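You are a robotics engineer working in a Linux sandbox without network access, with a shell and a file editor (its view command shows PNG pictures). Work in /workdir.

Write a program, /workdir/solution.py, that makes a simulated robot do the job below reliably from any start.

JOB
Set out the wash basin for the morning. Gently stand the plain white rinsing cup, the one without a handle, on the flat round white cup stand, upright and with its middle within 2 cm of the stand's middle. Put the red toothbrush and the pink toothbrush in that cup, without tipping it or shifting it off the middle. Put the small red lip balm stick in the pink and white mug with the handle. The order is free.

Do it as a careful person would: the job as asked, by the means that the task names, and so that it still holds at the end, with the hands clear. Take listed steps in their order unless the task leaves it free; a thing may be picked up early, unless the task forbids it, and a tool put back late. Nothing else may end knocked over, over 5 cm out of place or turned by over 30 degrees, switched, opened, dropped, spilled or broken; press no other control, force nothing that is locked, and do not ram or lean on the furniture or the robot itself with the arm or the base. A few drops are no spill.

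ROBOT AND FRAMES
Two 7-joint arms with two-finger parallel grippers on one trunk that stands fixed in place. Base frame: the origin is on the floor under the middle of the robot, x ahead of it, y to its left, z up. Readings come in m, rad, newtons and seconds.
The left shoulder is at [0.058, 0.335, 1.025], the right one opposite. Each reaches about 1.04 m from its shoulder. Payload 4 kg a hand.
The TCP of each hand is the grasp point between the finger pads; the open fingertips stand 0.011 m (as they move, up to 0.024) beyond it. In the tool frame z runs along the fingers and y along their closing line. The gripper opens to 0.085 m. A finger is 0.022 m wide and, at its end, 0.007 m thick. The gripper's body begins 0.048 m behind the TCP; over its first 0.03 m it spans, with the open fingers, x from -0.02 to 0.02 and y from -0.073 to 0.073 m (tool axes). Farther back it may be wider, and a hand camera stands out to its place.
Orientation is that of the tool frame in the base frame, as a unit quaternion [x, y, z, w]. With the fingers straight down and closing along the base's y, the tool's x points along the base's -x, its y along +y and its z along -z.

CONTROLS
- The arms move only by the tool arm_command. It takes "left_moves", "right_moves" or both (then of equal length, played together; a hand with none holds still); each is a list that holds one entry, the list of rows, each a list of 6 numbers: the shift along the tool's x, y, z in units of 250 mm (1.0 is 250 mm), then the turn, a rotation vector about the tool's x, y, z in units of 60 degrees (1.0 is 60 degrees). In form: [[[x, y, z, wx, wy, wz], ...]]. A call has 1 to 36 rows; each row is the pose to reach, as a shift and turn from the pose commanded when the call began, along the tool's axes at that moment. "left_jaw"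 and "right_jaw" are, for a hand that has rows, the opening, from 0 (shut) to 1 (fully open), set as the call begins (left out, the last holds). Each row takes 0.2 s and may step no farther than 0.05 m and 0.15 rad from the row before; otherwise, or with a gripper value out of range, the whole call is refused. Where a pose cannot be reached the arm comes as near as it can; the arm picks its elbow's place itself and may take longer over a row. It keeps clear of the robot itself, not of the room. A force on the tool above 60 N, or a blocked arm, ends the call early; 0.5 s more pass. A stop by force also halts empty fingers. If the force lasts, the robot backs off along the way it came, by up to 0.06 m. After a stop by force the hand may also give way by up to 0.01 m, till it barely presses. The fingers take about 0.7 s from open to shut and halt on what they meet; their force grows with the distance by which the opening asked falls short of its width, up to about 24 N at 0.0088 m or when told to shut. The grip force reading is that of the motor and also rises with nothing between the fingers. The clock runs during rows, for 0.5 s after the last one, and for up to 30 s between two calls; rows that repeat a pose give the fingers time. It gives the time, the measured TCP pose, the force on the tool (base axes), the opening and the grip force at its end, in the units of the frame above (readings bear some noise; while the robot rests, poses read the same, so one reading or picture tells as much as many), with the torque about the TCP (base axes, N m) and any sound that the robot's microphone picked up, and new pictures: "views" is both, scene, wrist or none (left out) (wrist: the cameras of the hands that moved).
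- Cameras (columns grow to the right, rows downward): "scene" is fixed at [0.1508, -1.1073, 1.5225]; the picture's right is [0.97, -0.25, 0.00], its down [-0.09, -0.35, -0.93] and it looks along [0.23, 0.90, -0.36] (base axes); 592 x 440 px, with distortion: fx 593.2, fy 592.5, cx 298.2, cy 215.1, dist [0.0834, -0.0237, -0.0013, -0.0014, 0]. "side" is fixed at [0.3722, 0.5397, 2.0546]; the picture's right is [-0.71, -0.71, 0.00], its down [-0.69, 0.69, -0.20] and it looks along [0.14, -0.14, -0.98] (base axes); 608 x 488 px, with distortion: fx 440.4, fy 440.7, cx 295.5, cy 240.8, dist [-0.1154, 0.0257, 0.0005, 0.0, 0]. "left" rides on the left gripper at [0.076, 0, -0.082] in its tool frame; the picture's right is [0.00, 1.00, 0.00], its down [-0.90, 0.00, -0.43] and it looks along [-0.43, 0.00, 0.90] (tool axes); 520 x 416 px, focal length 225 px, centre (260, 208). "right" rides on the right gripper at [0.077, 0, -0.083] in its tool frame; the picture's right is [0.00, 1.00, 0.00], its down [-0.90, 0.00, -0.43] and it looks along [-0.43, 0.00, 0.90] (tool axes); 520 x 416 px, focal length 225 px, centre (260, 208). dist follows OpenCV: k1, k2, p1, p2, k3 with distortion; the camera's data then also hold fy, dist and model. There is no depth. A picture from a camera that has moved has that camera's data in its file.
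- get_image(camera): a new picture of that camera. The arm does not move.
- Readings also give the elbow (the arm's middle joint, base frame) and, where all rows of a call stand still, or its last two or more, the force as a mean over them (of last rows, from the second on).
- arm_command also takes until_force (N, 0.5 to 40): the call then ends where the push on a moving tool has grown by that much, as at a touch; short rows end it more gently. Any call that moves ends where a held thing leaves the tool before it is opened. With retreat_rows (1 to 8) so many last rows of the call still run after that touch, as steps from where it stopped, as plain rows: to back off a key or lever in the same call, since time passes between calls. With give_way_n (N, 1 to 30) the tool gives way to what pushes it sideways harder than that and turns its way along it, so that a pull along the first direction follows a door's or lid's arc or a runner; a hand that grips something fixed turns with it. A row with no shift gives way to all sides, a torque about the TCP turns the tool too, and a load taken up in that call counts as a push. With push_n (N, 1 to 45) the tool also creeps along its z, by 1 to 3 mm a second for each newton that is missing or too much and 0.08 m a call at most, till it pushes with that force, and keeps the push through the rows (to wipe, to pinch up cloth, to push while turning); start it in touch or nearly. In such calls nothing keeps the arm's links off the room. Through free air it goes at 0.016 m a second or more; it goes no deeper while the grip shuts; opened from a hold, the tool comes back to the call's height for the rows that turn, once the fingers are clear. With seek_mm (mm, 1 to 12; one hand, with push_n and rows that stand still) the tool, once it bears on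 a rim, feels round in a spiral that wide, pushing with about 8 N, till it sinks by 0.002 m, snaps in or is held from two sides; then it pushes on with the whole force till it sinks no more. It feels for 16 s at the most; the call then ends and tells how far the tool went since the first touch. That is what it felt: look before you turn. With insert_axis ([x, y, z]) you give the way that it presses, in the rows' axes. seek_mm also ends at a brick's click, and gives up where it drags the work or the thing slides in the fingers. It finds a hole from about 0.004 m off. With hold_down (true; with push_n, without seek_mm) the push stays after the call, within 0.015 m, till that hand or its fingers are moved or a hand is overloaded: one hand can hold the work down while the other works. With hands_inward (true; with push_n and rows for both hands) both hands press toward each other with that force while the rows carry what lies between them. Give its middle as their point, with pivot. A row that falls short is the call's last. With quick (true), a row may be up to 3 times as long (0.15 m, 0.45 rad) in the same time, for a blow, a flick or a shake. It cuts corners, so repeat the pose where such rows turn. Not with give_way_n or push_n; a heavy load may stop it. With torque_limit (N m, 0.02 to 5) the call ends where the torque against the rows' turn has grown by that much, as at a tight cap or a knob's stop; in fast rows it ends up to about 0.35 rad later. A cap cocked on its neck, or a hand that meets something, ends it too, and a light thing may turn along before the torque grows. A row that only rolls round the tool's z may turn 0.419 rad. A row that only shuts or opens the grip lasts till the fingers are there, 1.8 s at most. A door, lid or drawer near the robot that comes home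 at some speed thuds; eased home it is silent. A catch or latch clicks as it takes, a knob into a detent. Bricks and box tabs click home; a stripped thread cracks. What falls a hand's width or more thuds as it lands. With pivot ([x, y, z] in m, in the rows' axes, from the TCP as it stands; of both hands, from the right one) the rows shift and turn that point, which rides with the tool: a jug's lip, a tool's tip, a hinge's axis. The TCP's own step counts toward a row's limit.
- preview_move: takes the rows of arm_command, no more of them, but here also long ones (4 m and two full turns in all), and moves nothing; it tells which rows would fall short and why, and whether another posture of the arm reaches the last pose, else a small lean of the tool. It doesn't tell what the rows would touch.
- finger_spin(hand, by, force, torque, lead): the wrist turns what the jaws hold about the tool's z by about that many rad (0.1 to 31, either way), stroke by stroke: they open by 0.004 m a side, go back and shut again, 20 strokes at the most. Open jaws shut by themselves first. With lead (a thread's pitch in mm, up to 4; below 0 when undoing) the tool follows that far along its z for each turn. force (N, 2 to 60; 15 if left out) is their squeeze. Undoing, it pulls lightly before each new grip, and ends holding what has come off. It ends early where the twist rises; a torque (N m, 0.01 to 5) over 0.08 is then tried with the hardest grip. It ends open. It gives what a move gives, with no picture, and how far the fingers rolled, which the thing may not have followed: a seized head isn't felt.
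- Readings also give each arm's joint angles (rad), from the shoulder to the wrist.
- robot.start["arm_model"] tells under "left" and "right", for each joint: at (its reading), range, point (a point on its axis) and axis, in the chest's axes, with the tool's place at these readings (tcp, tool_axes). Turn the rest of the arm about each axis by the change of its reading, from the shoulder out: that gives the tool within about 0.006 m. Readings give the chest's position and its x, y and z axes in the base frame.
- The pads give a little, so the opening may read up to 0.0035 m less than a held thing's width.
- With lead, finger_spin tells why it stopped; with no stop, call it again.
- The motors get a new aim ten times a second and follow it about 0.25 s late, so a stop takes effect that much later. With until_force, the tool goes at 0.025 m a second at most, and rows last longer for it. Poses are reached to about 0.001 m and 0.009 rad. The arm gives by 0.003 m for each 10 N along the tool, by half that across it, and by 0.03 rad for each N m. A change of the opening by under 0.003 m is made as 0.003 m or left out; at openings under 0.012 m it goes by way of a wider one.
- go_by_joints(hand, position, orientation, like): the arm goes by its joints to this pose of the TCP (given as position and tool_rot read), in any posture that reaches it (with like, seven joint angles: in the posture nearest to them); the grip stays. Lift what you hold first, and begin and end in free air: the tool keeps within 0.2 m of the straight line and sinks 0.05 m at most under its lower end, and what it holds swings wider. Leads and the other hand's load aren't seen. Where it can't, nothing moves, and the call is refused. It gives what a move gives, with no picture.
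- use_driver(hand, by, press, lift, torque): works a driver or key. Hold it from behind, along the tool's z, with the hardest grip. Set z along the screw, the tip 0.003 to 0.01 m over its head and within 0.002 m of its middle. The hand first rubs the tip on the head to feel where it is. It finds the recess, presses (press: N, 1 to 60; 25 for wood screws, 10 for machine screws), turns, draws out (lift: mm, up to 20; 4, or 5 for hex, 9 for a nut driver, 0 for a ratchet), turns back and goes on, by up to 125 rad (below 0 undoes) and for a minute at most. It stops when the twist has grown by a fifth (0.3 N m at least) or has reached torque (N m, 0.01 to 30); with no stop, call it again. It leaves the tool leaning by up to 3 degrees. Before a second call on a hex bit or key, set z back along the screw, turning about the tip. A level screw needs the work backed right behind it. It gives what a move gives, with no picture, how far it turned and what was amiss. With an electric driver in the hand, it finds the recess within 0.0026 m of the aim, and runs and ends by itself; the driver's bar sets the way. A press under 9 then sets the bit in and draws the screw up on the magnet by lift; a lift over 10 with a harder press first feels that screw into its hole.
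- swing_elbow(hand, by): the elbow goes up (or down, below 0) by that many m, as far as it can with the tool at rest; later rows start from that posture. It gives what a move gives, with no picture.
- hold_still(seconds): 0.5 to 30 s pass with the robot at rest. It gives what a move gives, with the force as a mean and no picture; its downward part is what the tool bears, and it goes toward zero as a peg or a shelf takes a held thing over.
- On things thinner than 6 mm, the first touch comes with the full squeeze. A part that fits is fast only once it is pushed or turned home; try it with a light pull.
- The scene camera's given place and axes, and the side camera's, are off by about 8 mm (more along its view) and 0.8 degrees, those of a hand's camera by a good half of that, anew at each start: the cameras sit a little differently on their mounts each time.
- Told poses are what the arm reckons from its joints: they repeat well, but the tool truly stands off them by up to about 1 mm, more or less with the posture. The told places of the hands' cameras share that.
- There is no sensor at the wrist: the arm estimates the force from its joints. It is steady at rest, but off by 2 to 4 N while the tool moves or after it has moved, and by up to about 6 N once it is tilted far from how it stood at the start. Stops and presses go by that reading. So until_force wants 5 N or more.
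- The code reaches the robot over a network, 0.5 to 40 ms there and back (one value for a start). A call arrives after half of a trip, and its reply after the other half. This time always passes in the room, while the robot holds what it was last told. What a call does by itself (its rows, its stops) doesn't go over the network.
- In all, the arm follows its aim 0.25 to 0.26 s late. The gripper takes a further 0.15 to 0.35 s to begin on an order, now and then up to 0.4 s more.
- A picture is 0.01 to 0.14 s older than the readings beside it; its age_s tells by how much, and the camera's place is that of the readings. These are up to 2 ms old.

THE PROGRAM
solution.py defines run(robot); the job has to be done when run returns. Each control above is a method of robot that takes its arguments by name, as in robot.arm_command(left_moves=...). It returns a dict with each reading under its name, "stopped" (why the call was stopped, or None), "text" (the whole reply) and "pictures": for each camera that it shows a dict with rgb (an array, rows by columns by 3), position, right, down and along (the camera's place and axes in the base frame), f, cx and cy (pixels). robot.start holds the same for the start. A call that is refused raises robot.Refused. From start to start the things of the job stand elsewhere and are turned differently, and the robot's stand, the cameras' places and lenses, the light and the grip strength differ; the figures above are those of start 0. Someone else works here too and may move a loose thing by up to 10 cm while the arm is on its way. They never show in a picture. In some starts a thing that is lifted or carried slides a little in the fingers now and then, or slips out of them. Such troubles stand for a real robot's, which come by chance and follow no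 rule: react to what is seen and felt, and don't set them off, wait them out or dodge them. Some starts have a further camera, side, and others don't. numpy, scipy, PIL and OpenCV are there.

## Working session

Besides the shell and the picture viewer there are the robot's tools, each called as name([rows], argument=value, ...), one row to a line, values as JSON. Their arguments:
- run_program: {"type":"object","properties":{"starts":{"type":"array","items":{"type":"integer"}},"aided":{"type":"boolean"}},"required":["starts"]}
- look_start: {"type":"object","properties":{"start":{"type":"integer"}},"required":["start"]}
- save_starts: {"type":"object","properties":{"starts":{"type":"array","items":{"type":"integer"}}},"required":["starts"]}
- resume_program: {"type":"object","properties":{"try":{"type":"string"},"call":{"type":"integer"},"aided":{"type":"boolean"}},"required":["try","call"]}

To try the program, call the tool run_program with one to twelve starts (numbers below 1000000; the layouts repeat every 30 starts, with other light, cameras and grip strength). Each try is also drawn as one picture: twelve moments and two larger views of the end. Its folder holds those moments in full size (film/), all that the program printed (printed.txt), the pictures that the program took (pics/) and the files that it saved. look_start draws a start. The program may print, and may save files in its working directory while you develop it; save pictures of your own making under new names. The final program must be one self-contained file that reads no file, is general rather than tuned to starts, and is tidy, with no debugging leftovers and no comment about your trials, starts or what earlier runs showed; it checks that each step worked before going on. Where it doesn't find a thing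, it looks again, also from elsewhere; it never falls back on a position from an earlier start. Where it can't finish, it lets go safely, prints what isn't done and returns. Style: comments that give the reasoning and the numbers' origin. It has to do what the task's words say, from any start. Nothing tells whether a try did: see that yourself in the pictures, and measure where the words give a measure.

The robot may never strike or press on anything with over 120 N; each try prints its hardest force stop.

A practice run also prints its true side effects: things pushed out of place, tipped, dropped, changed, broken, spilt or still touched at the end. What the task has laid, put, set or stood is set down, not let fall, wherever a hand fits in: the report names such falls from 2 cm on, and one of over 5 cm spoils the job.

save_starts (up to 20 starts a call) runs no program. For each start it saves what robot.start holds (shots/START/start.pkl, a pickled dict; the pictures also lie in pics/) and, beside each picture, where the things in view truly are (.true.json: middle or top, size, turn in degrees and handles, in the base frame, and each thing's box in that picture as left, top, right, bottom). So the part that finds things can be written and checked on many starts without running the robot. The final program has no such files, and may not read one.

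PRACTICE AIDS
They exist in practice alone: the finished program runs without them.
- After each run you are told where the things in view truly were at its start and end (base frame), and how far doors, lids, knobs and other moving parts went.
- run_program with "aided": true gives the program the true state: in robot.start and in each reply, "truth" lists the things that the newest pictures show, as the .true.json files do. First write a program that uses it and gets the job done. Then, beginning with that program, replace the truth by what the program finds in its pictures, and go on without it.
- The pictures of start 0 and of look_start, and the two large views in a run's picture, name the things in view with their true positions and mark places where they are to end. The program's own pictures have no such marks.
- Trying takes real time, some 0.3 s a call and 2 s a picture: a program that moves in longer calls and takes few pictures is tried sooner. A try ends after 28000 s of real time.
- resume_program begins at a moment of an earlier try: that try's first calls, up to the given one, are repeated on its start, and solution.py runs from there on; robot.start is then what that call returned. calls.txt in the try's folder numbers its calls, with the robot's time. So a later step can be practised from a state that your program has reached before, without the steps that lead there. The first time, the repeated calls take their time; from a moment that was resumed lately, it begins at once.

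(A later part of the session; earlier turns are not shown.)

```bash
cd /workdir && ls && wc -l src/*.py dev/*.py && cat src/a_geom.py src/b_arm.py
```

```text
__pycache__
ba.py
build.sh
common.py
crop.py
dev
grid.py
lm.py
logs.py
m1.py
m2.py
mont.py
mounts.pkl
old
ortho.py
ov.py
pics
runs
shots
solution.py
src
start0
tab.py
tri.py
v
   282 src/a_geom.py
   283 src/b_arm.py
   402 src/c_see.py
   367 src/d_job.py
     9 dev/aided.py
    38 dev/data.py
     3 dev/ed.py
    91 dev/fake.py
    34 dev/kin.py
    12 dev/mounts.py
    11 dev/ortho2.py
    15 dev/pics.py
    89 dev/rec.py
    16 dev/replay.py
    47 dev/sil.py
    14 dev/sum.py
    22 dev/t1.py
    39 dev/t2.py
    36 dev/t3.py
    14 dev/t_again.py
    15 dev/t_all.py
    23 dev/t_find.py
    16 dev/t_reg.py
    19 dev/t_round.py
    25 dev/tour.py
    22 dev/views.py
    22 dev/why.py
  1966 total
"""Sets out the wash basin: cup on its stand, two toothbrushes in it, lip balm in the mug.

The program finds the basin in the pictures and works in the basin's frame: origin on the
floor under the middle of the bowl, x towards the mirror, y to the left, z up, in metres.
Each step starts from a fresh look and ends with one, so a thing that was moved or has
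slipped is simply taken up again from where it is seen.
"""
import copy
from collections import Counter
from contextlib import suppress
from dataclasses import dataclass, replace

import cv2
import numpy as np
from scipy import ndimage
from scipy.spatial.transform import Rotation

UP = np.array([0.0, 0.0, 1.0])


class Setback(Exception):
    """A step did not go as planned and may be tried anew."""


# ---------------------------------------------------------------- poses

def unit(v):
    v = np.asarray(v, float)
    return v / np.maximum(np.linalg.norm(v, axis=-1, keepdims=True), 1e-12)


def turn(rotation_vector):
    v = np.asarray(rotation_vector, float)
    return Rotation.from_rotvec(v.reshape(-1, 3)).as_matrix().reshape(v.shape[:-1] + (3, 3))


def turn_of(matrix):
    return Rotation.from_matrix(matrix.reshape(-1, 3, 3)).as_rotvec().reshape(matrix.shape[:-1])


def turn_between(a, b):
    """The least turn that brings direction a to direction b."""
    axis = np.cross(a, b)
    angle = np.arctan2(np.linalg.norm(axis, axis=-1), np.sum(a * b, axis=-1))
    return turn(unit(axis) * angle[..., None])


def make_pose(position, axes=np.eye(3)):
    """4 x 4 pose(s); like the other helpers it takes whole arrays of them."""
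    position = np.asarray(position, float)
    pose = np.zeros(np.broadcast_shapes(position.shape[:-1], axes.shape[:-2]) + (4, 4))
    pose[..., :3, :3], pose[..., :3, 3], pose[..., 3, 3] = axes, position, 1.0
    return pose


def carry(pose, points):
    """Points (n, 3) given in a pose's axes, seen from outside: (..., n, 3)."""
    return np.asarray(points) @ np.swapaxes(pose[..., :3, :3], -1, -2) + pose[..., None, :3, 3]


def shifted(pose, by):
    return make_pose(pose[..., :3, 3] + by, pose[..., :3, :3])


def backed(pose, distance):
    """The tool drawn back along its fingers."""
    return shifted(pose, -distance * pose[..., :3, 2])


def between(a, b, shares):
    """Poses on the straight way from a to b: (..., len(shares), 4, 4)."""
    shares = np.asarray(shares, float)[:, None]
    a, b = a[..., None, :, :], b[..., None, :, :]
    swing = turn_of(np.swapaxes(a[..., :3, :3], -1, -2) @ b[..., :3, :3])
    return make_pose(a[..., :3, 3] + shares * (b - a)[..., :3, 3], a[..., :3, :3] @ turn(shares * swing))


def level(heading):
    """The level direction with this heading (degrees from x)."""
    heading = np.radians(heading)
    return np.stack([np.cos(heading), np.sin(heading), 0 * heading], -1)


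def heading_of(direction):
    return np.degrees(np.arctan2(direction[..., 1], direction[..., 0]))


def aim(heading, pitch):
    """Tool axes with the fingers pitched down by so many degrees, jaws level, camera on top."""
    ahead, pitch = level(heading), np.radians(np.asarray(pitch, float))[..., None]
    z = ahead * np.cos(pitch) - UP * np.sin(pitch)
    x = ahead * np.sin(pitch) + UP * np.cos(pitch)
    return np.stack([x, np.cross(z, x), z], -1)


def combinations(*values):
    return [grid.ravel() for grid in np.meshgrid(*values, indexing='ij')]


# ---------------------------------------------------------------- shapes
# A shape is a function that tells how far points are from it.

def box(x, y, z):
    low, high = np.array([x, y, z], float).T

    def distance(p):
        out = np.maximum(low - p, p - high)
        return np.linalg.norm(np.maximum(out, 0), axis=-1) + np.minimum(out.max(-1), 0)
    return distance


def rod(a, b, radius):
    a, along = np.asarray(a, float), np.subtract(b, a)

    def distance(p):
        share = np.clip((p - a) @ along / (along @ along), 0, 1)
        return np.linalg.norm(p - a - share[..., None] * along, axis=-1) - radius
    return distance


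def turned_shape(foot, axis, profile, wall):
    """A hollow round thing, from its wall's line as (radius, height) points."""
    pieces = [rod(a, b, wall / 2) for a, b in zip(profile, profile[1:])]

    def distance(p):
        height = (p - foot) @ axis
        radius = np.linalg.norm(p - foot - height[..., None] * axis, axis=-1)
        return np.min([piece(np.stack([radius, height], -1)) for piece in pieces], axis=0)
    return distance


def clearance(centres, radii, shapes):
    """The least gap between a set of balls (..., n, 3) and the shapes."""
    return np.min([(shape(centres) - radii).min(-1) for shape in shapes], axis=0)


# ---------------------------------------------------------------- the basin and what is round it
# Measured by triangulation with the hand camera; counter, bowl and wall also by touch.

COUNTER = 0.790
BOWL_FLOOR = 0.643


def bowl_share(p):
    """0 in the middle of the bowl, 1 on its rim, a rounded oblong of 0.38 by 0.58 m."""
    return np.cbrt(np.abs(p[..., 0] / 0.192) ** 3 + np.abs(p[..., 1] / 0.288) ** 3)


def surface_height(p):
    """The bowl's floor is flat over its inner 55 % and then curves up to the counter."""
    return BOWL_FLOOR + (COUNTER - BOWL_FLOOR) * np.clip((bowl_share(p) - 0.55) / 0.45, 0, 1) ** 2.2


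def front_edge(y):
    """The counter's front bows out towards the user."""
    return -0.238 + np.interp(np.abs(y), [0, 0.1, 0.2, 0.3, 0.4, 0.5], [0, 0.007, 0.027, 0.057, 0.09, 0.123])


def on_basin(p, margin=0.0):
    x, y = p[..., 0], p[..., 1]
    return (x > front_edge(y) + margin) & (x < 0.26 - margin) & (np.abs(y) < 0.5 - margin)


def basin_top(p):
    """Height over the counter or bowl; on the bowl's steep wall the true gap is about half of it."""
    share = bowl_share(p)
    over = (p[..., 2] - surface_height(p)) * np.where((share > 0.7) & (share < 1), 0.55, 1.0)
    return np.maximum(over, front_edge(p[..., 1]) - p[..., 0])


def splashback(p):
    """It leans back by 30 degrees from the counter's rear edge."""
    return (0.25 - p[..., 0]) * 0.866 + (p[..., 2] - COUNTER) * 0.5


ROOM = [
    basin_top,
    splashback,
    box((0.31, 1), (-1, 1), (0, 3)),                     # back wall
    box((-0.37, 1), (-1, -0.501), (0, 3)),               # side wall
    box((-0.225, -0.082), (-0.6, -0.425), (0.74, 1.27)),  # hanging towel
    box((-0.26, -0.045), (-0.6, -0.435), (1.22, 1.45)),  # towel ring
    box((-0.50, 0.3), (0.522, 1.2), (0, 1.04)),          # washing machine
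    box((-0.30, 0.1), (0.57, 1.2), (1.0, 1.13)),         # tissue box on it
    box((0.21, 1), (-1, 1), (1.10, 3)),                  # mirror cabinet
    box((0.16, 1), (0.26, 0.51), (1.11, 3)),             # its left door, which stands ajar
    box((0.225, 1), (-0.33, 0.06), (0, 0.875)),          # ledge of the tap
    rod((0.185, -0.064, 0.912), (0.28, -0.064, 0.92), 0.033),   # spout
    rod((0.205, -0.268, 0.93), (0.28, -0.268, 0.91), 0.028),    # tap lever
    rod((0.263, 0.022, 0.86), (0.263, 0.022, 0.89), 0.015),     # drain knob
    rod((0.281, -0.392, 0.948), (0.29, -0.392, 1.0), 0.04),     # hanging sponge
    rod((0.079, -0.352, 0.79), (0.079, -0.352, 0.82), 0.017),   # the two toothbrush holders
    rod((0.144, -0.285, 0.79), (0.144, -0.285, 0.833), 0.02),
    # Keep-out zones for the toiletries that are no part of the job.
    rod((0.105, -0.398, 0.80), (0.105, -0.398, 0.89), 0.019),   # toothpaste tube
    box((0.097, 0.113), (-0.425, -0.371), (0.87, 0.946)),       # its flat end
    rod((0.171, -0.430, 0.80), (0.171, -0.430, 0.965), 0.012),  # blue toothbrush
    rod((0.143, -0.316, 0.80), (0.144, -0.317, 0.947), 0.007),  # white toothbrush
    box((0.162, 0.236), (0.225, 0.315), (0.7, 0.815)),          # soap
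]


# ---------------------------------------------------------------- the things of the job

@dataclass(frozen=True)
class Kind:
    """Measures of a thing: length from foot to top, radius at the foot and at the top."""
    name: str
    length: float
    foot_radius: float
    top_radius: float
    floor: float = 0.0      # height of a vessel's inner floor; 0 for a solid thing


CUP = Kind('rinsing cup', 0.085, 0.028, 0.0365, floor=0.004)
MUG = Kind('mug', 0.060, 0.028, 0.036, floor=0.004)
STAND = Kind('cup stand', 0.012, 0.046, 0.046)
RED = Kind('red toothbrush', 0.175, 0.006, 0.006)
PINK = Kind('pink toothbrush', 0.155, 0.006, 0.006)
BALM = Kind('lip balm', 0.068, 0.0085, 0.0085)
BRUSHES = (RED, PINK)


@dataclass
class Thing:
    """Every thing of the job is round or thin, so its foot and its axis tell how it lies."""
    kind: Kind
    foot: np.ndarray
    axis: np.ndarray

    def at(self, height):
        return self.foot + np.multiply.outer(height, self.axis)

    @property
    def top(self):
        return self.at(self.kind.length)

    @property
    def middle(self):
        return self.at(self.kind.length / 2)

    @property
    def tilt(self):
        return np.degrees(np.arccos(np.clip(self.axis[2], -1, 1)))

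    def moved(self, pose):
        return Thing(self.kind, carry(pose, [self.foot])[0], pose[:3, :3] @ self.axis)

    def apart(self, other):
        return max(np.linalg.norm(self.foot - other.foot), np.linalg.norm(self.top - other.top))

    def holds(self, other):
        """Whether the other thing's lower part, 45 mm from its foot, is within this vessel."""
        offset = other.at(0.045) - self.foot
        height = offset @ self.axis
        return 0 < height < self.kind.length and np.linalg.norm(offset - height * self.axis) < self.kind.top_radius - 0.004

    def ring(self, height, radius, count=48):
        """Points round the axis, and the outward direction at each."""
        outward = level(np.arange(count) * 360 / count) @ turn_between(UP, self.axis).T
        return self.at(height) + radius * outward, outward

    def shape(self):
        kind = self.kind
        if kind.floor:
            profile = [(0, 0.003), (kind.foot_radius - 0.002, 0.003), (kind.top_radius - 0.002, kind.length - 0.002)]
            return turned_shape(self.foot, self.axis, profile, 0.004)
        if kind is STAND:
            return turned_shape(self.foot, self.axis, [(0, 0.006), (kind.top_radius - 0.006, 0.006)], kind.length)
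        radius = kind.top_radius
        return rod(self.at(radius / 2), self.at(kind.length - radius / 2), radius)

    def balls(self):
        """The thing as rows of x, y, z, radius, for when it rides in the hand."""
        kind = self.kind
        if kind.floor:
            rings = [self.ring(0.003 + share * (kind.length - 0.006), radius - 0.003, 16)[0] for share, radius
                     in zip((0, 0.5, 1), np.linspace(kind.foot_radius, kind.top_radius, 3))]
            return np.c_[np.vstack(rings), np.full(48, 0.003)]
        radius = kind.top_radius
        centres = self.at(np.arange(radius, kind.length, 0.012))
        return np.c_[centres, np.full(len(centres), radius)]


# ---------------------------------------------------------------- the arms

FULL_OPENING = 0.085
UPPER_ARM, FOREARM, WRIST_TO_TCP = 0.421, 0.314, 0.310     # from the arm model's joint points
LINK_RADIUS = 0.055


def fingertip(opening):
    """How far the tips stand beyond the TCP: they swing on links of 57 mm (0.011 open, 0.024 shut)."""
    return np.sqrt(0.0572 ** 2 - (opening / 2 - 0.0048) ** 2) - 0.033


def hand_balls(opening):
    """Fingers, palm, camera and wrist as rows of x, y, z, radius in the tool's axes.

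    The measures come from the robot's description and from its pictures.
    """
    inner, tip = opening / 2, fingertip(opening)
    knuckle = np.array([inner + 0.008, tip - 0.048])
    heel = knuckle + (0.018, -0.007)
    crank = np.array([0.055, -0.067]) + np.array([0.007, -0.024]) * opening / FULL_OPENING
    links = [((inner + 0.0035, tip - 0.0035), (inner + 0.0035, tip - 0.034), 5, (-0.0075, 0, 0.0075), 0.0035),
             ((inner + 0.008, tip - 0.014), knuckle + (0.002, 0.008), 3, (0,), 0.007),
             (knuckle, (0.0127, -0.081), 5, (-0.013, 0, 0.013), 0.0065),
             (heel, crank, 5, (-0.007, 0.007), 0.007)]
    balls = [(x, side * y, z, radius) for a, b, count, xs, radius in links
             for y, z in np.linspace(a, b, count) for x in xs for side in (-1, 1)]
    balls += [(0, y, -0.056, 0.008) for y in (-0.009, 0, 0.009)]                          # palm plate
    balls += [(x, y, -0.086, 0.02) for x in (-0.017, 0.017) for y in (-0.02, 0.02)]       # palm
    balls += [(0, 0, -0.11, 0.04), (0, 0, -0.14, 0.043), (-0.047, 0, -0.107, 0.022)]      # body, plug
    balls += [(0, 0, z, 0.048) for z in (-0.18, -0.22, -0.26)] + [(0, 0, -WRIST_TO_TCP, 0.065)]
    balls += [(0.086, 0, -0.098, 0.026), (0.055, 0, -0.112, 0.016)]                       # camera, bracket
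    balls += [(0.058, y, -0.158, 0.02) for y in (-0.03, 0, 0.03)]                         # wrist housing
    return np.array(balls)


def euler_angles(axes):
    """The turns about z, y and z again that give these axes, the middle one positive."""
    return np.stack([np.arctan2(axes[..., 1, 2], axes[..., 0, 2]), np.arccos(np.clip(axes[..., 2, 2], -1, 1)),
                     np.arctan2(axes[..., 2, 1], -axes[..., 2, 0])], -1)


class Chain:
    """One arm's joints in the base frame, built from the robot's own arm model."""

    def __init__(self, start, name):
        model = start['arm_model'][name]
        chest = make_pose(start['chest position'], np.array(start['chest axes'], float).T)
        self.zero, self.stops = np.array(model['at']), np.array(model['range'])
        self.points = carry(chest, model['point'])
        self.axes = unit(np.array(model['axis']) @ chest[:3, :3].T)
        self.tool = chest @ make_pose(model['tcp'], Rotation.from_matrix(np.array(model['tool_axes']).T).as_matrix())
        self.senses = np.sign(self.forward(np.zeros(7))[2].sum(1))      # the two arms are mirror images

    def forward(self, angles):
        """The tool's pose, and a point and the axis of each joint."""
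        spins = turn(self.axes * (angles - self.zero)[..., None])
        links = make_pose(self.points - (spins @ self.points[:, :, None])[..., 0], spins)
        for joint in range(1, 7):
            links[..., joint, :, :] = links[..., joint - 1, :, :] @ links[..., joint, :, :]
        points = carry(links, self.points[:, None])[..., 0, :]
        return links[..., 6, :, :] @ self.tool, points, (links[..., :3, :3] @ self.axes[:, :, None])[..., 0]

    def room(self, angles):
        """How far the nearest joint is from its stop; below zero beyond it."""
        return np.minimum(angles - self.stops[:, 0], self.stops[:, 1] - angles).min(-1)

    def posture(self, poses, swivel):
        """Joint angles for tool poses, and the span from shoulder to wrist.

        The elbow is swung to the left of its highest place by the swivel. This is the ideal arm,
        with ball joints for shoulder and wrist; the real one differs by a centimetre.
        """
        reach = backed(poses, WRIST_TO_TCP)[..., :3, 3] - self.points[1]
        span, along = np.linalg.norm(reach, axis=-1, keepdims=True), unit(reach)
        ahead = np.minimum((UPPER_ARM ** 2 - FOREARM ** 2 + span ** 2) / (2 * span), UPPER_ARM - 1e-4)
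        upward = unit(UP - along[..., 2:] * along)
        outward = np.cos(swivel) * upward + np.sin(swivel) * np.cross(upward, along)
        elbow = ahead * along + np.sqrt(UPPER_ARM ** 2 - ahead ** 2) * outward
        upper, fore, hinge = unit(elbow), unit(reach - elbow), np.cross(outward, along)
        shoulder_axes, forearm_axes = (np.stack([np.cross(hinge, z), hinge, z], -1) for z in (upper, fore))
        wrist_axes = np.swapaxes(forearm_axes, -1, -2) @ (poses[..., :3, :3] * (-1, -1, 1))
        bend = np.arccos(np.clip(np.sum(upper * fore, axis=-1, keepdims=True), -1, 1))
        angles = self.senses * np.concatenate([euler_angles(shoulder_axes), bend, euler_angles(wrist_axes)], -1)
        flipped = (angles * (1, 1, 1, 1, 1, -1, 1) + np.pi * np.array([1, 1, 1, 1, 2, 1, 2])) % (2 * np.pi) - np.pi
        return np.where((self.room(flipped) > self.room(angles) + 0.1)[..., None], flipped, angles), span[..., 0]

    def solve(self, goal, angles):
        """The least change of the joints that reaches the goal, as the arm itself does; None if none."""
        for _ in range(60):
            pose, points, axes = self.forward(angles)
            miss = np.r_[goal[:3, 3] - pose[:3, 3], 0.3 * turn_of(goal[:3, :3] @ pose[:3, :3].T)]
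            if np.linalg.norm(miss) < 5e-4:
                return angles
            jacobian = np.vstack([np.cross(axes, pose[:3, 3] - points).T, 0.3 * axes.T])
            step = jacobian.T @ np.linalg.solve(jacobian @ jacobian.T + 1e-4 * np.eye(6), miss)
            angles = np.clip(angles + step * min(1, 0.3 / np.abs(step).max()), *self.stops.T)
        return None

    def follow(self, poses, angles):
        """The postures that the arm will take along a row of poses; None if it would fall short."""
        postures = []
        for pose in poses:
            angles = self.solve(pose, angles)
            if angles is None:
                return None
            postures.append(angles)
        return np.array(postures)


class Body:
    """The robot, its newest readings, and where it stands before the basin."""

    def __init__(self, robot):
        self.robot, self.readings = robot, robot.start
        self.base = np.eye(4)       # the base frame's pose in the basin frame

    def call(self, control, **arguments):
        self.readings = getattr(self.robot, control)(**arguments)
        return self.readings


class Hand:
    """One arm with its gripper, commanded in the basin frame."""

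    FREE, LADEN, NEAR, TOUCHING = 0.035, 0.018, 0.008, 0.0015      # metres a row of 0.2 s

    def __init__(self, body, name):
        self.body, self.name = body, name
        self.chain = Chain(body.robot.start, name)
        self.swivel = 0.0       # where the elbow is to be kept, see Chain.posture
        self.load = None        # the thing in hand, in the tool's axes

    def read(self, what):
        return np.array(self.body.readings[f'{self.name}_{what}'], float)

    @property
    def pose(self):
        return self.body.base @ make_pose(self.read('position'), Rotation.from_quat(self.read('tool_rot')).as_matrix())

    @property
    def opening(self):
        return float(np.clip(self.read('grip_width'), 0, FULL_OPENING))

    @property
    def shoulder(self):
        return carry(self.body.base, self.chain.points[1:2])[0]

    def balls(self):
        balls = hand_balls(self.opening)
        return np.vstack([balls, self.load.balls()]) if self.load else balls

    def in_base(self, poses):
        return np.linalg.inv(self.body.base) @ poses

    def links(self, angles):
        """The tool's pose, and points along upper arm and forearm."""
        tool, points, _ = self.chain.forward(angles)
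        shoulder, elbow, wrist = (points[..., joint, :] for joint in (1, 3, 5))
        line = np.concatenate([np.linspace(shoulder, elbow, 5, axis=-2)[..., 2:, :],
                               np.linspace(elbow, wrist, 5, axis=-2)[..., 1:, :]], axis=-2)
        return self.body.base @ tool, carry(self.body.base, line)

    def shapes(self):
        tool, line = self.links(self.read('joint angles'))
        corners = [self.shoulder, line[2], line[-1], tool[:3, 3]]
        return [rod(a, b, 0.08) for a, b in zip(corners, corners[1:])]

    def strain(self, poses):
        """A cost, in metres, for tool poses that the arm reaches badly or not at all."""
        angles, span = self.chain.posture(self.in_base(poses), self.swivel)
        short = np.maximum(span - 0.72, 0) + 0.3 * np.maximum(0.2 - self.chain.room(angles), 0)     # 0.735 m stretched
        crowding = np.maximum(0.03 - clearance(self.links(angles)[1], LINK_RADIUS, ROOM), 0)
        return 2 * short + crowding + 0.01 * np.maximum(1 - np.abs(angles[..., 5]) / 0.4, 0)     # a straight wrist may flip

    def steps(self, goals, step, start=None):
        """Poses a row apart that lead through the goals; a row turns by 0.14 rad at most."""
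        poses = [self.pose if start is None else start]
        for goal in goals:
            change = np.linalg.inv(poses[-1]) @ goal
            count = max(np.linalg.norm(change[:3, 3]) / step, np.linalg.norm(turn_of(change[:3, :3])) / min(6 * step, 0.14))
            poses.extend(between(poses[-1], goal, np.linspace(0, 1, int(count) + 2)[1:]))
        return np.array(poses[1:])

    def move(self, goals, step, opening=None, **options):
        """Goes straight through the goals. Tells why it stopped early, or None."""
        poses = self.steps(goals, step)
        for first in range(0, len(poses), 34):
            change = np.linalg.inv(self.pose) @ poses[first:first + 34]
            rows = np.c_[change[:, :3, 3] / 0.25, turn_of(change[:, :3, :3]) / np.radians(60)].tolist()
            if first + 34 >= len(poses):
                rows += 2 * rows[-1:]       # the arm follows 0.25 s late; let it come to rest
            arguments = {f'{self.name}_moves': [rows], **options}
            if opening is not None:
                arguments[f'{self.name}_jaw'] = float(np.clip(opening / FULL_OPENING, 0, 1))
            stopped = self.body.call('arm_command', **arguments)['stopped']
            if stopped:
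                return stopped
        return None

    def move_joints(self, postures):
        """Goes through postures so close together that the robot has no choice of the way."""
        for like in postures:
            tool = self.chain.forward(like)[0]
            try:
                reply = self.body.call('go_by_joints', hand=self.name, position=tool[:3, 3].tolist(), like=like.tolist(),
                                       orientation=Rotation.from_matrix(tool[:3, :3]).as_quat().tolist())
            except self.body.robot.Refused as refusal:
                return str(refusal)
            if reply['stopped'] or np.abs(self.read('joint angles') - like).max() > 0.4:
                return reply['stopped'] or 'the arm took another posture'
        return None

    def grip(self, opening):
        """Sets the opening with the arm at rest; the fingers may take 1.5 s in all."""
        self.body.call('arm_command', **{f'{self.name}_moves': [[[0.0] * 6] * 6],
                                         f'{self.name}_jaw': float(np.clip(opening / FULL_OPENING, 0, 1))})

    def detours(self, goal, balls, shapes, margin):
        """Lists of poses that end at the goal: the straight way, then ways by two via poses, best first."""
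        yield [goal]
        chance, count = np.random.default_rng(0), 150
        offsets = chance.normal(size=(count, 1, 3)) + 0.5 * chance.normal(size=(count, 2, 3))
        thirds = between(self.pose, goal, [1 / 3, 2 / 3])
        vias = shifted(thirds, offsets * np.linspace(0, 0.15, count)[:, None, None])
        corners = np.concatenate([np.tile(self.pose, (count, 1, 1, 1)), vias, np.tile(goal, (count, 1, 1, 1))], axis=1)
        ways = between(corners[:, :-1], corners[:, 1:], np.linspace(0, 1, 8)[1:]).reshape(count, -1, 4, 4)
        lacking = np.maximum(margin - clearance(carry(ways, balls[:, :3]), balls[:, 3], shapes), 0)
        lengths = np.linalg.norm(np.diff(corners[..., :3, 3], axis=1), axis=-1).sum(1)
        for best in np.argsort(lengths + 30 * (lacking.mean(1) + lacking.max(1)))[:30]:
            yield list(corners[best, 1:])

    def travel(self, goal, shapes, onward):
        """Goes round the shapes to the goal, fit to go on through the onward poses. Tells why not, or None.

        By rows the tool goes straight, but the posture drifts. So rows serve while the joints stay
        off their stops and the elbow near its place; else the arm goes by its joints, which sets it right.
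        """
        chain, now, balls, laden = self.chain, self.read('joint angles'), self.balls(), self.load is not None
        margin = 0.01 if laden else 0.03        # a load is kept low, so that it wouldn't fall far
        end = chain.solve(self.in_base(goal), chain.posture(self.in_base(goal), self.swivel)[0])
        if end is None:
            return 'out of reach'

        def gap(postures):
            tools, line = self.links(postures)
            return min(clearance(carry(tools, balls[:, :3]), balls[:, 3], shapes).min(),
                       clearance(line, LINK_RADIUS, shapes).min())

        def by_rows(corners):
            way = chain.follow(self.in_base(self.steps(corners, 0.015)), now)
            if way is None or chain.room(way).min() < min(0.1, chain.room(now) - 0.01):
                return -np.inf
            rest = chain.follow(self.in_base(self.steps([goal, *onward], 0.015, goal)), way[-1])
            if rest is None or chain.room(rest).min() < 0.15 or clearance(self.links(rest)[1], LINK_RADIUS, shapes).min() < 0.01:
                return -np.inf
            return gap(way) if laden or np.abs(way[-1] - end)[[0, 2]].max() < 0.8 else -np.inf

        if gap(end[None]) < -0.003:
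            return 'no room there'
        enough, plans = min(margin, gap(np.array([now, end]))) - 0.002, []
        for number, corners in enumerate(self.detours(goal, balls, shapes, margin)):
            plans.append((by_rows(corners), corners, None))
            if plans[-1][0] < enough and (not laden or number > 10):
                # Every other detour has the elbow up, where it is clear of everything.
                vias = chain.posture(self.in_base(np.array(corners)), self.swivel * (number % 2))[0][:-1]
                stations = np.clip([now, *vias, end], *(chain.stops + (0.03, -0.03)).T)
                plans.append((gap(joint_steps(stations, 0.04)), None, joint_steps(stations, 0.7)))
            if plans[-1][0] >= enough:
                break
        least, corners, postures = max(plans, key=lambda plan: plan[0])
        if least < min(0.002, enough):
            return 'no clear way'
        if corners is None:
            return self.move_joints(postures) or self.move([goal], self.LADEN)
        return self.move(corners, self.LADEN if laden else self.FREE)


def joint_steps(stations, step):
    """Postures on the straight lines between these, no joint turning by more than the step."""
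    return np.vstack([np.linspace(a, b, int(np.abs(b - a).max() / step) + 2)[1:] for a, b in zip(stations, stations[1:])])
```

```bash
cd /workdir && cat src/c_see.py
```

```text
# ---------------------------------------------------------------- pictures
# Things are found by fitting their outlines to the pictures. An outline is an array (..., n, 2, 3)
# of short strokes, each from its first point to its second with the brighter side on its left.

def sample(image, pixels):
    """The picture's values between its pixels; zero outside it."""
    flat = np.clip(pixels, -9, 9999).astype(np.float32).reshape(-1, 2)
    padded = np.pad(flat, ((0, 1024 - len(flat) % 1024), (0, 0))).reshape(-1, 1024, 2)    # remap wants a picture
    values = cv2.remap(image, padded, None, cv2.INTER_LINEAR)
    return values.reshape(-1, *image.shape[2:])[:len(flat)].reshape(pixels.shape[:-1] + image.shape[2:])


class View:
    """A picture, and the pose of its camera (x right, y down, z along the view)."""

    def __init__(self, picture, pose):
        self.pose, self.focus, self.centre = pose, picture['f'], np.array([picture['cx'], picture['cy']]) - 0.5
        self.rgb = picture['rgb'].astype(np.float32)
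        # Ratios of brightness don't depend on the light. Blue is taken because the floor, the
        # trim and the red things all lack it, and so stand out against the white basin.
        self.light = np.log(self.rgb[..., 2] + 12)
        self.clear = np.ones(self.light.shape, np.float32)      # 0 where something known is in the way
        self.slopes = {}

    def project(self, points):
        local = (points - self.pose[:3, 3]) @ self.pose[:3, :3]
        return local[..., :2] / np.maximum(local[..., 2:], 1e-4) * self.focus + self.centre

    def rays(self, pixels):
        return unit(np.c_[pixels - self.centre, np.full(len(pixels), self.focus)]) @ self.pose[:3, :3].T

    def tinted(self, kind):
        """The same view with the kind's colour for brightness, from 0 to 1."""
        # The room is grey on the whole, which gives the white balance. Against green, red plastic
        # then has 0.7 to 1.5 more red (as a logarithm), pink 0.3 to 0.5 more red and 0.15 more blue.
        rgb = cv2.GaussianBlur(self.rgb, (0, 0), 0.6)
        red, green, blue = np.log(rgb * 120 / np.median(rgb[self.clear > 0], axis=0) + 20).transpose(2, 0, 1)
        redder, bluer = red - green, blue - green
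        if kind in (RED, BALM):
            tint = (redder - 0.42) / 0.3
        else:
            tint = (np.minimum(redder, 4 * bluer - 0.6 * redder) - 0.08) / 0.28 * (ndimage.maximum_filter(redder, 5) < 0.9)
        view = copy.copy(self)
        view.light, view.slopes = np.clip(tint, 0, 1).astype(np.float32), {}
        return view

    def cover_gripper(self, centres, radii):
        """Marks what lies behind the gripper, given as balls, as unseen."""
        depths = (centres - self.pose[:3, 3]) @ self.pose[:3, 2]
        for pixel, radius, depth in zip(self.project(centres), radii, depths):
            if depth > radius + 0.02:
                cv2.circle(self.clear, pixel.round().astype(int).tolist(), int(self.focus * radius / depth) + 3, 0, -1)
        black = (self.rgb.max(-1) < 40) & (ndimage.distance_transform_edt(self.clear) < 30)     # between the balls
        self.clear[ndimage.distance_transform_edt(~black) < 4] = 0

    def area(self, points):
        """1 within the points' outline in the picture, else 0."""
        hull = cv2.convexHull(np.clip(self.project(points), -999, 1999).round().astype(np.int32))
        return cv2.fillConvexPoly(np.zeros_like(self.clear), hull, 1)

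    def without(self, thing):
        """The same view with a thing that has been found marked as unseen."""
        kind, view = thing.kind, copy.copy(self)
        ends = [thing.ring(0, kind.foot_radius + 0.002)[0], thing.ring(kind.length, kind.top_radius + 0.002)[0]]
        view.clear = self.clear * (1 - self.area(np.vstack(ends)))
        return view

    def slope(self, pixels, blur):
        """The rise in brightness, scaled so that a sharp edge gives its height at any blur."""
        if blur not in self.slopes:
            rises = [ndimage.gaussian_filter(self.light, blur, order) for order in ((0, 1), (1, 0))]
            self.slopes[blur] = np.dstack(rises) * np.float32(2.5 * np.hypot(blur, 1))
        return sample(self.slopes[blur], pixels)

    def strokes(self, outline):
        """Each stroke's middle in the picture, and the direction to its brighter side."""
        ends = self.project(outline)
        along = unit(ends[..., 1, :] - ends[..., 0, :])
        return ends.mean(-2), np.stack([along[..., 1], -along[..., 0]], -1)

    def support(self, outline, blur, either_way=False):
        """For each stroke how well an edge bears it out, from -1 to 1, and whether it is in view."""
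        pixels, normals = self.strokes(outline)
        slope, seen = self.slope(pixels, blur), sample(self.clear, pixels)
        across = np.sum(slope * normals, axis=-1)
        askew = np.abs(slope[..., 0] * normals[..., 1] - slope[..., 1] * normals[..., 0])
        return seen * ((np.abs(across) - askew) if either_way else (across - 0.5 * askew)) / (np.hypot(across, askew) + 0.06), seen      # grain makes about 0.02

    def snap(self, pixels, normals, reach):
        """How far along each normal the strongest edge lies, within so many pixels, and a weight for it."""
        offsets = np.arange(-reach, reach + 0.1, 0.2)
        line = pixels[:, None] + offsets[:, None] * normals[:, None]
        rise = np.sum(self.slope(line, 0.8) * normals[:, None], axis=-1) * sample(self.clear, line)
        best, height = rise.argmax(1), np.maximum(rise.max(1), 0)
        return offsets[best], height / (height + 0.06) * (best > 0) * (best < len(offsets) - 1)


def strokes_along(points, count=1):
    """The outline of a line through points (..., n, 3), with so many strokes from each to the next."""
    points = np.asarray(points, float)
    cuts = np.linspace(points[..., :-1, :], points[..., 1:, :], count + 1, axis=-2)
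    return np.stack([cuts[..., :-1, :], cuts[..., 1:, :]], axis=-2).reshape(points.shape[:-2] + (-1, 2, 3))


def circle(middle, axis, radius, count):
    """The outline of a bright disc seen from along its axis; of a dark one for a radius below zero."""
    spokes = level(np.linspace(0, 360, count + 1) * np.sign(np.mean(radius))) @ np.swapaxes(turn_between(UP, axis), -1, -2)
    return strokes_along(np.asarray(middle)[..., None, :] + radius * spokes)


def carry_outline(pose, outline):
    return carry(pose, outline.reshape(-1, 3)).reshape(pose.shape[:-2] + outline.shape)


def evidence(outline_of, guesses, views, blur, either_way=False):
    """For each guess the support summed over its strokes, and the number of strokes in view."""
    parts = [sum(np.sum(view.support(outline_of(part, view), blur, either_way), axis=-1) for view in views)
             for part in np.array_split(guesses, len(guesses) // 2000 + 1)]
    return np.concatenate(parts, axis=1)


def refine(outline_of, guess, spread, views, reaches):
    """Draws an outline to the edges near it; the spread tells how far each number may be off."""
    count, change = len(guess), np.zeros(len(guess))        # in units of the spread
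    for reach in reaches:
        trials, found = guess + spread * (change + np.eye(count + 1, count, -1) / 100), []
        for view in views:
            pixels, normals = view.strokes(outline_of(trials, view))
            effects = 100 * np.sum((pixels[1:] - pixels[0]) * normals[0], axis=-1)
            found.append([*effects, *view.snap(pixels[0], normals[0], reach)])
        *effects, offsets, weights = np.hstack(found)
        effects, step = np.where(weights > 0, effects, 0), np.zeros(count)
        for _ in range(6):      # least squares, with ever less weight on edges that don't agree
            trust = effects * weights ** 2 / (1 + (3 * (offsets - step @ effects) / reach) ** 2)
            step = np.linalg.solve(trust @ effects.T + np.eye(count), trust @ offsets - change)
        change += step
    return guess + spread * change


def best_fit(outline_of, guesses, spread, views, blur, either_way=False):
    """Refines the most promising guesses. Gives the best, and its mean support from -1 to 1."""
    promise, fits = evidence(outline_of, guesses, views, blur, either_way)[0], []
    for _ in range(4):
        guess = guesses[np.argmax(promise)]
        promise[np.all(np.abs(guesses - guess) < spread, axis=1)] = -np.inf
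        fits.append(refine(outline_of, guess, spread, views, (2 * blur, 2 * blur, blur + 1, 2)))
    support, seen = evidence(outline_of, np.array(fits), views, 0.8)
    best = np.argmax(support)
    return fits[best], support[best] / max(seen[best], 30)


# ---------------------------------------------------------------- the hand camera's mount

# The mount as the robot tells it, in the tool's axes; truly it is off by up to 10 mm and 0.7 degrees.
TOLD_MOUNT = make_pose((0.077, 0, -0.0833), turn((0, -0.4450, 0)) @ turn((0, 0, np.pi / 2)))

# Straight edges of the open gripper's right half, dark against the room, measured from many mounts.
GRIPPER_EDGES = np.array([
    [(8.2, 44.7, 10.1), (8.3, 50.3, 10.3)], [(-8.3, 44.1, 12.4), (6.5, 44.0, 12.0)],         # fingertip
    [(-13.1, 44.0, -26.3), (-13.3, 44.2, 1.3)], [(6.1, 56.8, -1.2), (6.1, 56.9, -20.5)],     # pad, finger's back
    [(5.4, 63.0, -31.2), (5.5, 67.9, -33.1)], [(11.1, 75.4, -39.6), (10.8, 74.4, -50.5)],    # links
    [(7.9, 9.9, -48.5), (8.1, 16.0, -48.6)], [(8.6, 1.0, -50.8), (8.5, 8.2, -48.8)],         # palm plate
    [(29.5, 18.1, -62.4), (24.0, 21.3, -59.2)]]) / 1000                                      # palm


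def mount_error(picture):
    """How the camera truly sits against its told pose, from where its own open gripper shows."""
    view = View(picture, np.eye(4))
    edges = strokes_along(np.concatenate([GRIPPER_EDGES, GRIPPER_EDGES[:, ::-1] * (1, -1, 1)]), 6)

    def error(values):
        return make_pose(values[..., :3], turn(values[..., 3:]))

    def outline_of(values, view):
        return carry_outline(np.linalg.inv(TOLD_MOUNT @ error(values)), edges.reshape(-1, 2, 3))
    shifts = np.arange(-0.016, 0.017, 0.002)
    guesses = np.column_stack(combinations(shifts, shifts, shifts, 0, 0, 0))
    return error(best_fit(outline_of, guesses, np.repeat([0.004, 0.006], 3), [view], 3)[0])


# ---------------------------------------------------------------- finding the basin

def on_splashback(y, up):
    """Points on the splashback, so far up its slope."""
    return np.stack(np.broadcast_arrays(0.25 + 0.5 * np.array(up), y, COUNTER + 0.866 * np.array(up)), -1)


def basin_outline():
    """The basin's own edges and marks, measured in many pictures laid over each other."""
    across, leaning = np.linspace(0.5, -0.4, 10), (-0.866, 0, 0.5)
    stain = [(0.07, 0.07), (0.07, -0.023), (0.016, -0.088), (-0.057, 0.004), (-0.014, 0.07), (0.07, 0.07)]
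    return np.concatenate([
        strokes_along(np.c_[front_edge(across) - 0.001, across + 0.001, np.full(10, 0.787)], 3),
        strokes_along([(0.24, 0.499, COUNTER), (-0.11, 0.499, COUNTER)], 10),               # left edge
        strokes_along([(-0.07, -0.489, 0.793), (0.2, -0.489, 0.793)], 10),                  # seam with the wall
        strokes_along(on_splashback((-0.48, 0.48), 0.189), 16),                             # top of the splashback
        strokes_along(on_splashback((-0.37, -0.317, -0.317), (0.169, 0.169, 0.1)), 4),      # label
        circle((0.292, 0.365, 0.884), leaning, -0.02, 6),                                   # hooks
        circle((0.292, 0.263, 0.884), leaning, -0.02, 6),
        circle((0.104, -0.004, 0.657), UP, 0.0195, 6),                                      # plug
        strokes_along(np.c_[stain, np.full(6, BOWL_FLOOR)], 3)])


def flat_pose(values):
    """The pose for x, y and a turn about z."""
    return make_pose(values * (1, 1, 0), turn(values * UP))


def basin_outline_of(values, view):
    return carry_outline(flat_pose(values), basin_outline())


def locate_basin(views):
    """The basin's pose in the frame of the views, anywhere within the arms' reach, and its support."""
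    guesses = np.column_stack(combinations(np.arange(0.4, 1, 0.03), np.arange(-0.7, 0.7, 0.03), np.radians(np.arange(-75, 76, 5))))
    likely = guesses[np.argsort(-evidence(basin_outline_of, guesses, views, 8)[0])[:40]]
    nearby = np.column_stack(combinations(*np.outer((0.01, 0.01, 0.025), (-1, 0, 1))))
    values, support = best_fit(basin_outline_of, (likely[:, None] + nearby).reshape(-1, 3), np.array([0.025, 0.025, 0.06]), views, 3)
    return flat_pose(values), support


# ---------------------------------------------------------------- finding the things

def thing_outline(kind):
    """In axes with the origin at the thing's top, z along it and x towards the camera."""
    radius, length = kind.top_radius, kind.length

    def sides(*stations, count):
        right = np.array([(0, half_width, -depth) for depth, half_width in stations])
        return np.concatenate([strokes_along(right[::-1], count), strokes_along(right * (1, -1, 1), count)])

    def across(x, depth, half_width, count):        # bright above; below, for a half width under zero
        return strokes_along([(x, -half_width, -depth), (x, half_width, -depth)], count)
    if kind in BRUSHES:
        # The top end and the neck: bristles and thumb rest are white, and the foot is mostly hidden.
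        return np.concatenate([across(-0.002, 0.001, -0.003, 5), sides((0.035, 0.0022), (0.09, 0.004), count=12)])
    rim = circle((0, 0, 0), UP, radius, 20 if kind is BALM else 36)
    if kind is BALM:
        # The white cap is 22 mm long; the red body is dark in blue light.
        return np.concatenate([rim, sides((0, radius), (0.02, radius), count=3), across(radius, 0.022, 0.005, 6),
                               sides((0.024, -radius), (length, -radius), count=6),
                               across(radius, length, -0.005, 4)])
    if kind is STAND:
        return rim
    inside = circle((0, 0, 0), UP, 0.003 - radius, 36)      # the shade within shows behind the rim's near half
    return np.concatenate([rim, inside[inside[:, :, 0].sum(1) > 0]])


def outline_maker(kind):
    """The outline for values that hold the middle of the thing's top and its axis."""
    strokes = thing_outline(kind)

    def outline_of(values, view):
        top, axis = values[..., :3], unit(values[..., 3:])
        right = unit(np.cross(axis, view.pose[:3, 3] - top))
        return carry_outline(make_pose(top, np.stack([np.cross(right, axis), right, axis], -1)), strokes)
    return outline_of


def fit_thing(kind, views, tops, axes, spread):
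    """The thing at or near one of these guesses, and its support."""
    views = [view.tinted(kind) if kind in BRUSHES else view for view in views]
    guesses = np.concatenate(np.broadcast_arrays(tops, axes), axis=-1)
    values, support = best_fit(outline_maker(kind), guesses, np.array(spread), views, 2, either_way=kind in (CUP, MUG))
    axis = unit(values[3:])
    return Thing(kind, values[:3] - kind.length * axis, axis), support


LOOSE = (0.015, 0.015, 0.015, 0.4, 0.4, 0.4)        # for several views
SLIDING = (0.012, 0.012, 1e-5, 1e-4, 1e-4, 1e-4)    # one view tells height and tilt poorly, so they are kept


def level_grid(reach, step):
    offsets = np.column_stack(combinations(*[np.arange(-reach, reach + step / 2, step)] * 2, 0))
    return offsets[np.linalg.norm(offsets, axis=1) <= reach]


def coloured_points(kind, views, around):
    """Points over the basin that have the kind's colour in every view that shows them, and in two at least."""
    views, points = [view.tinted(kind) for view in views], []
    for view in views:
        pixels = np.argwhere(view.light * view.clear > 0.6)[:, ::-1]
        rays = view.rays(pixels[::len(pixels) // 400 + 1])
        points.append(view.pose[:3, 3] + (np.arange(0.08, 0.65, 0.002)[:, None, None] * rays).reshape(-1, 3))
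    points = np.vstack(points)
    points = points[on_basin(points, -0.08) & (points[:, 2] > surface_height(points) - 0.01) & (points[:, 2] < 1.02)]
    points = points[np.linalg.norm((points - around)[:, :2], axis=1) < 0.3]
    seen, coloured = np.sum([sample(np.dstack([view.clear, view.light * view.clear]), view.project(points)) > 0.5
                             for view in views], axis=0).T
    return points[(coloured >= 2) & (coloured >= 0.7 * seen)]


def search(kind, views, around):
    """The thing in any likely pose within 0.3 m of a place, and its support."""
    tops, axes = np.zeros((2, 0, 3))
    if kind not in BRUSHES:
        tops = around + level_grid(0.3, 0.004)
        tops = tops[on_basin(tops)]
        tops[:, 2] = surface_height(tops) + kind.length + 0.006 * (kind is CUP)     # between counter and stand
        axes = np.tile(UP, (len(tops), 1))
    points = coloured_points(kind, views, around) if kind in (RED, PINK, BALM) else []
    if len(points) > 10:
        chance = np.random.default_rng(0)
        first, second = points[chance.integers(len(points), size=(2, 5000))]
        along = unit(chance.normal(size=first.shape) if kind is BALM else first - second)
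        ends = first + 0.04 * along * (kind is BALM)        # the balm is red only below its cap
        head_up = along[:, 2] > -0.6
        tops, axes = np.vstack([tops, ends[head_up]]), np.vstack([axes, along[head_up]])
    if not len(tops):
        return None, 0.0
    thing, support = fit_thing(kind, views, tops, axes, LOOSE)
    if kind in BRUSHES:     # the line of a brush is found more easily than its end
        return fit_thing(kind, views, thing.at(kind.length + np.arange(-0.06, 0.061, 0.002)), thing.axis, LOOSE)
    return thing, support


def find_again(thing, views):
    """The thing within 15 mm of where it was, and its support."""
    return fit_thing(thing.kind, views, thing.top + level_grid(0.015, 0.002), thing.axis, SLIDING)


def settled(thing, views, stand):
    """A thing that is nearly upright on what bears it is quite so, which fixes its place better."""
    kind, rest = thing.kind, surface_height(thing.foot)
    if kind in BRUSHES:
        rest = thing.top[2] - kind.length       # a holder's floor can't be seen
    elif kind is CUP and stand and np.linalg.norm((thing.foot - stand.foot)[:2]) < STAND.top_radius:
        rest = stand.top[2]
    if thing.tilt > (7 if kind in BRUSHES else 30) or abs(thing.foot[2] - rest) > 0.018:
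        return thing
    return find_again(Thing(kind, np.r_[thing.top[:2], rest], UP), views)[0]


def rim_support(vessel, view):
    """The best support for what is in view of a vessel's rim, within 6 mm of its place; 1 if none is."""
    guesses = np.concatenate(np.broadcast_arrays(vessel.top + level_grid(0.006, 0.001), vessel.axis), axis=-1)
    support, seen = evidence(outline_maker(vessel.kind), guesses, [view], 0.8)
    return np.max(support / np.maximum(seen, 4)) if np.median(seen) > 4 else 1.0


def red_within(mug, views):
    """The most red pixels that a view shows through the mug's mouth; the mug itself is white inside."""
    mouth = mug.ring(MUG.length, MUG.top_radius - 0.005)[0]
    return max(np.sum(view.area(mouth) * view.clear * view.tinted(BALM).light > 0.3) for view in views)


# Half-way between the support of a true outline and the best that anything else gets.
SURE = {CUP: 0.25, MUG: 0.25, STAND: 0.4, RED: 0.45, PINK: 0.45, BALM: 0.4}


def find_things(kinds, views, around):
    """Those of the kinds that the views show. Each may hide a part of the ones after it."""
    found = {}
    for kind in kinds:
        if kind is BALM and MUG in found and red_within(found[MUG][0], views) > 12:
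            return {MUG: settled(*found[MUG], None), BALM: Thing(BALM, found[MUG][0].at(MUG.floor), UP)}
        thing, support = search(kind, views, around)
        if support > SURE[kind]:
            found[kind] = thing, views
            views = views if kind is MUG else [view.without(thing) for view in views]
    stand = settled(*found[STAND], None) if STAND in found else None
    return {kind: settled(*sighting, stand) for kind, sighting in found.items()}


class Eyes:
    """Takes the hand cameras' pictures and places them in the basin frame."""

    def __init__(self, body, hands):
        pictures = body.robot.start['pictures']
        self.body = body
        self.errors = {hand: mount_error(pictures[hand.name]) for hand in hands}
        self.first_views = [self.view(hand, pictures[hand.name]) for hand in hands]

    def view(self, hand, picture):
        axes = Rotation.from_matrix(np.array([picture[name] for name in ('right', 'down', 'along')]).T).as_matrix()
        view = View(picture, self.body.base @ make_pose(picture['position'], axes) @ self.errors[hand])
        balls = hand.balls()
        view.cover_gripper(carry(hand.pose, balls[:, :3]), balls[:, 3])
        return view

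    def look(self, hand):
        return self.view(hand, self.body.robot.get_image(camera=hand.name)['pictures'][hand.name])

    def look_through(self, hand):
        """A view of only what shows between the fingers, past the load."""
        view, half = self.look(hand), hand.opening / 2 + 0.0005
        slots = [[(x, y, z) for y in (-half, half) for z in (-0.045, 0.03)] for x in (-0.011, 0.011)]
        view.clear = np.prod([view.area(carry(hand.pose, slot)) for slot in slots], axis=0)
        return view.without(hand.load.moved(hand.pose))

    def set_basin(self, pose, views):
        """Makes this pose the origin from now on, for the first views and these too."""
        self.body.base = np.linalg.inv(pose) @ self.body.base
        for view in self.first_views + views:
            view.pose = np.linalg.inv(pose) @ view.pose

    def align(self, views):
        """Fits the basin anew with nearer views, which brings it to about 3 mm in their part of it."""
        values = refine(basin_outline_of, np.zeros(3), np.array([0.01, 0.01, 0.02]), self.first_views + views, (6, 3, 2))
        self.set_basin(flat_pose(values), views)
```

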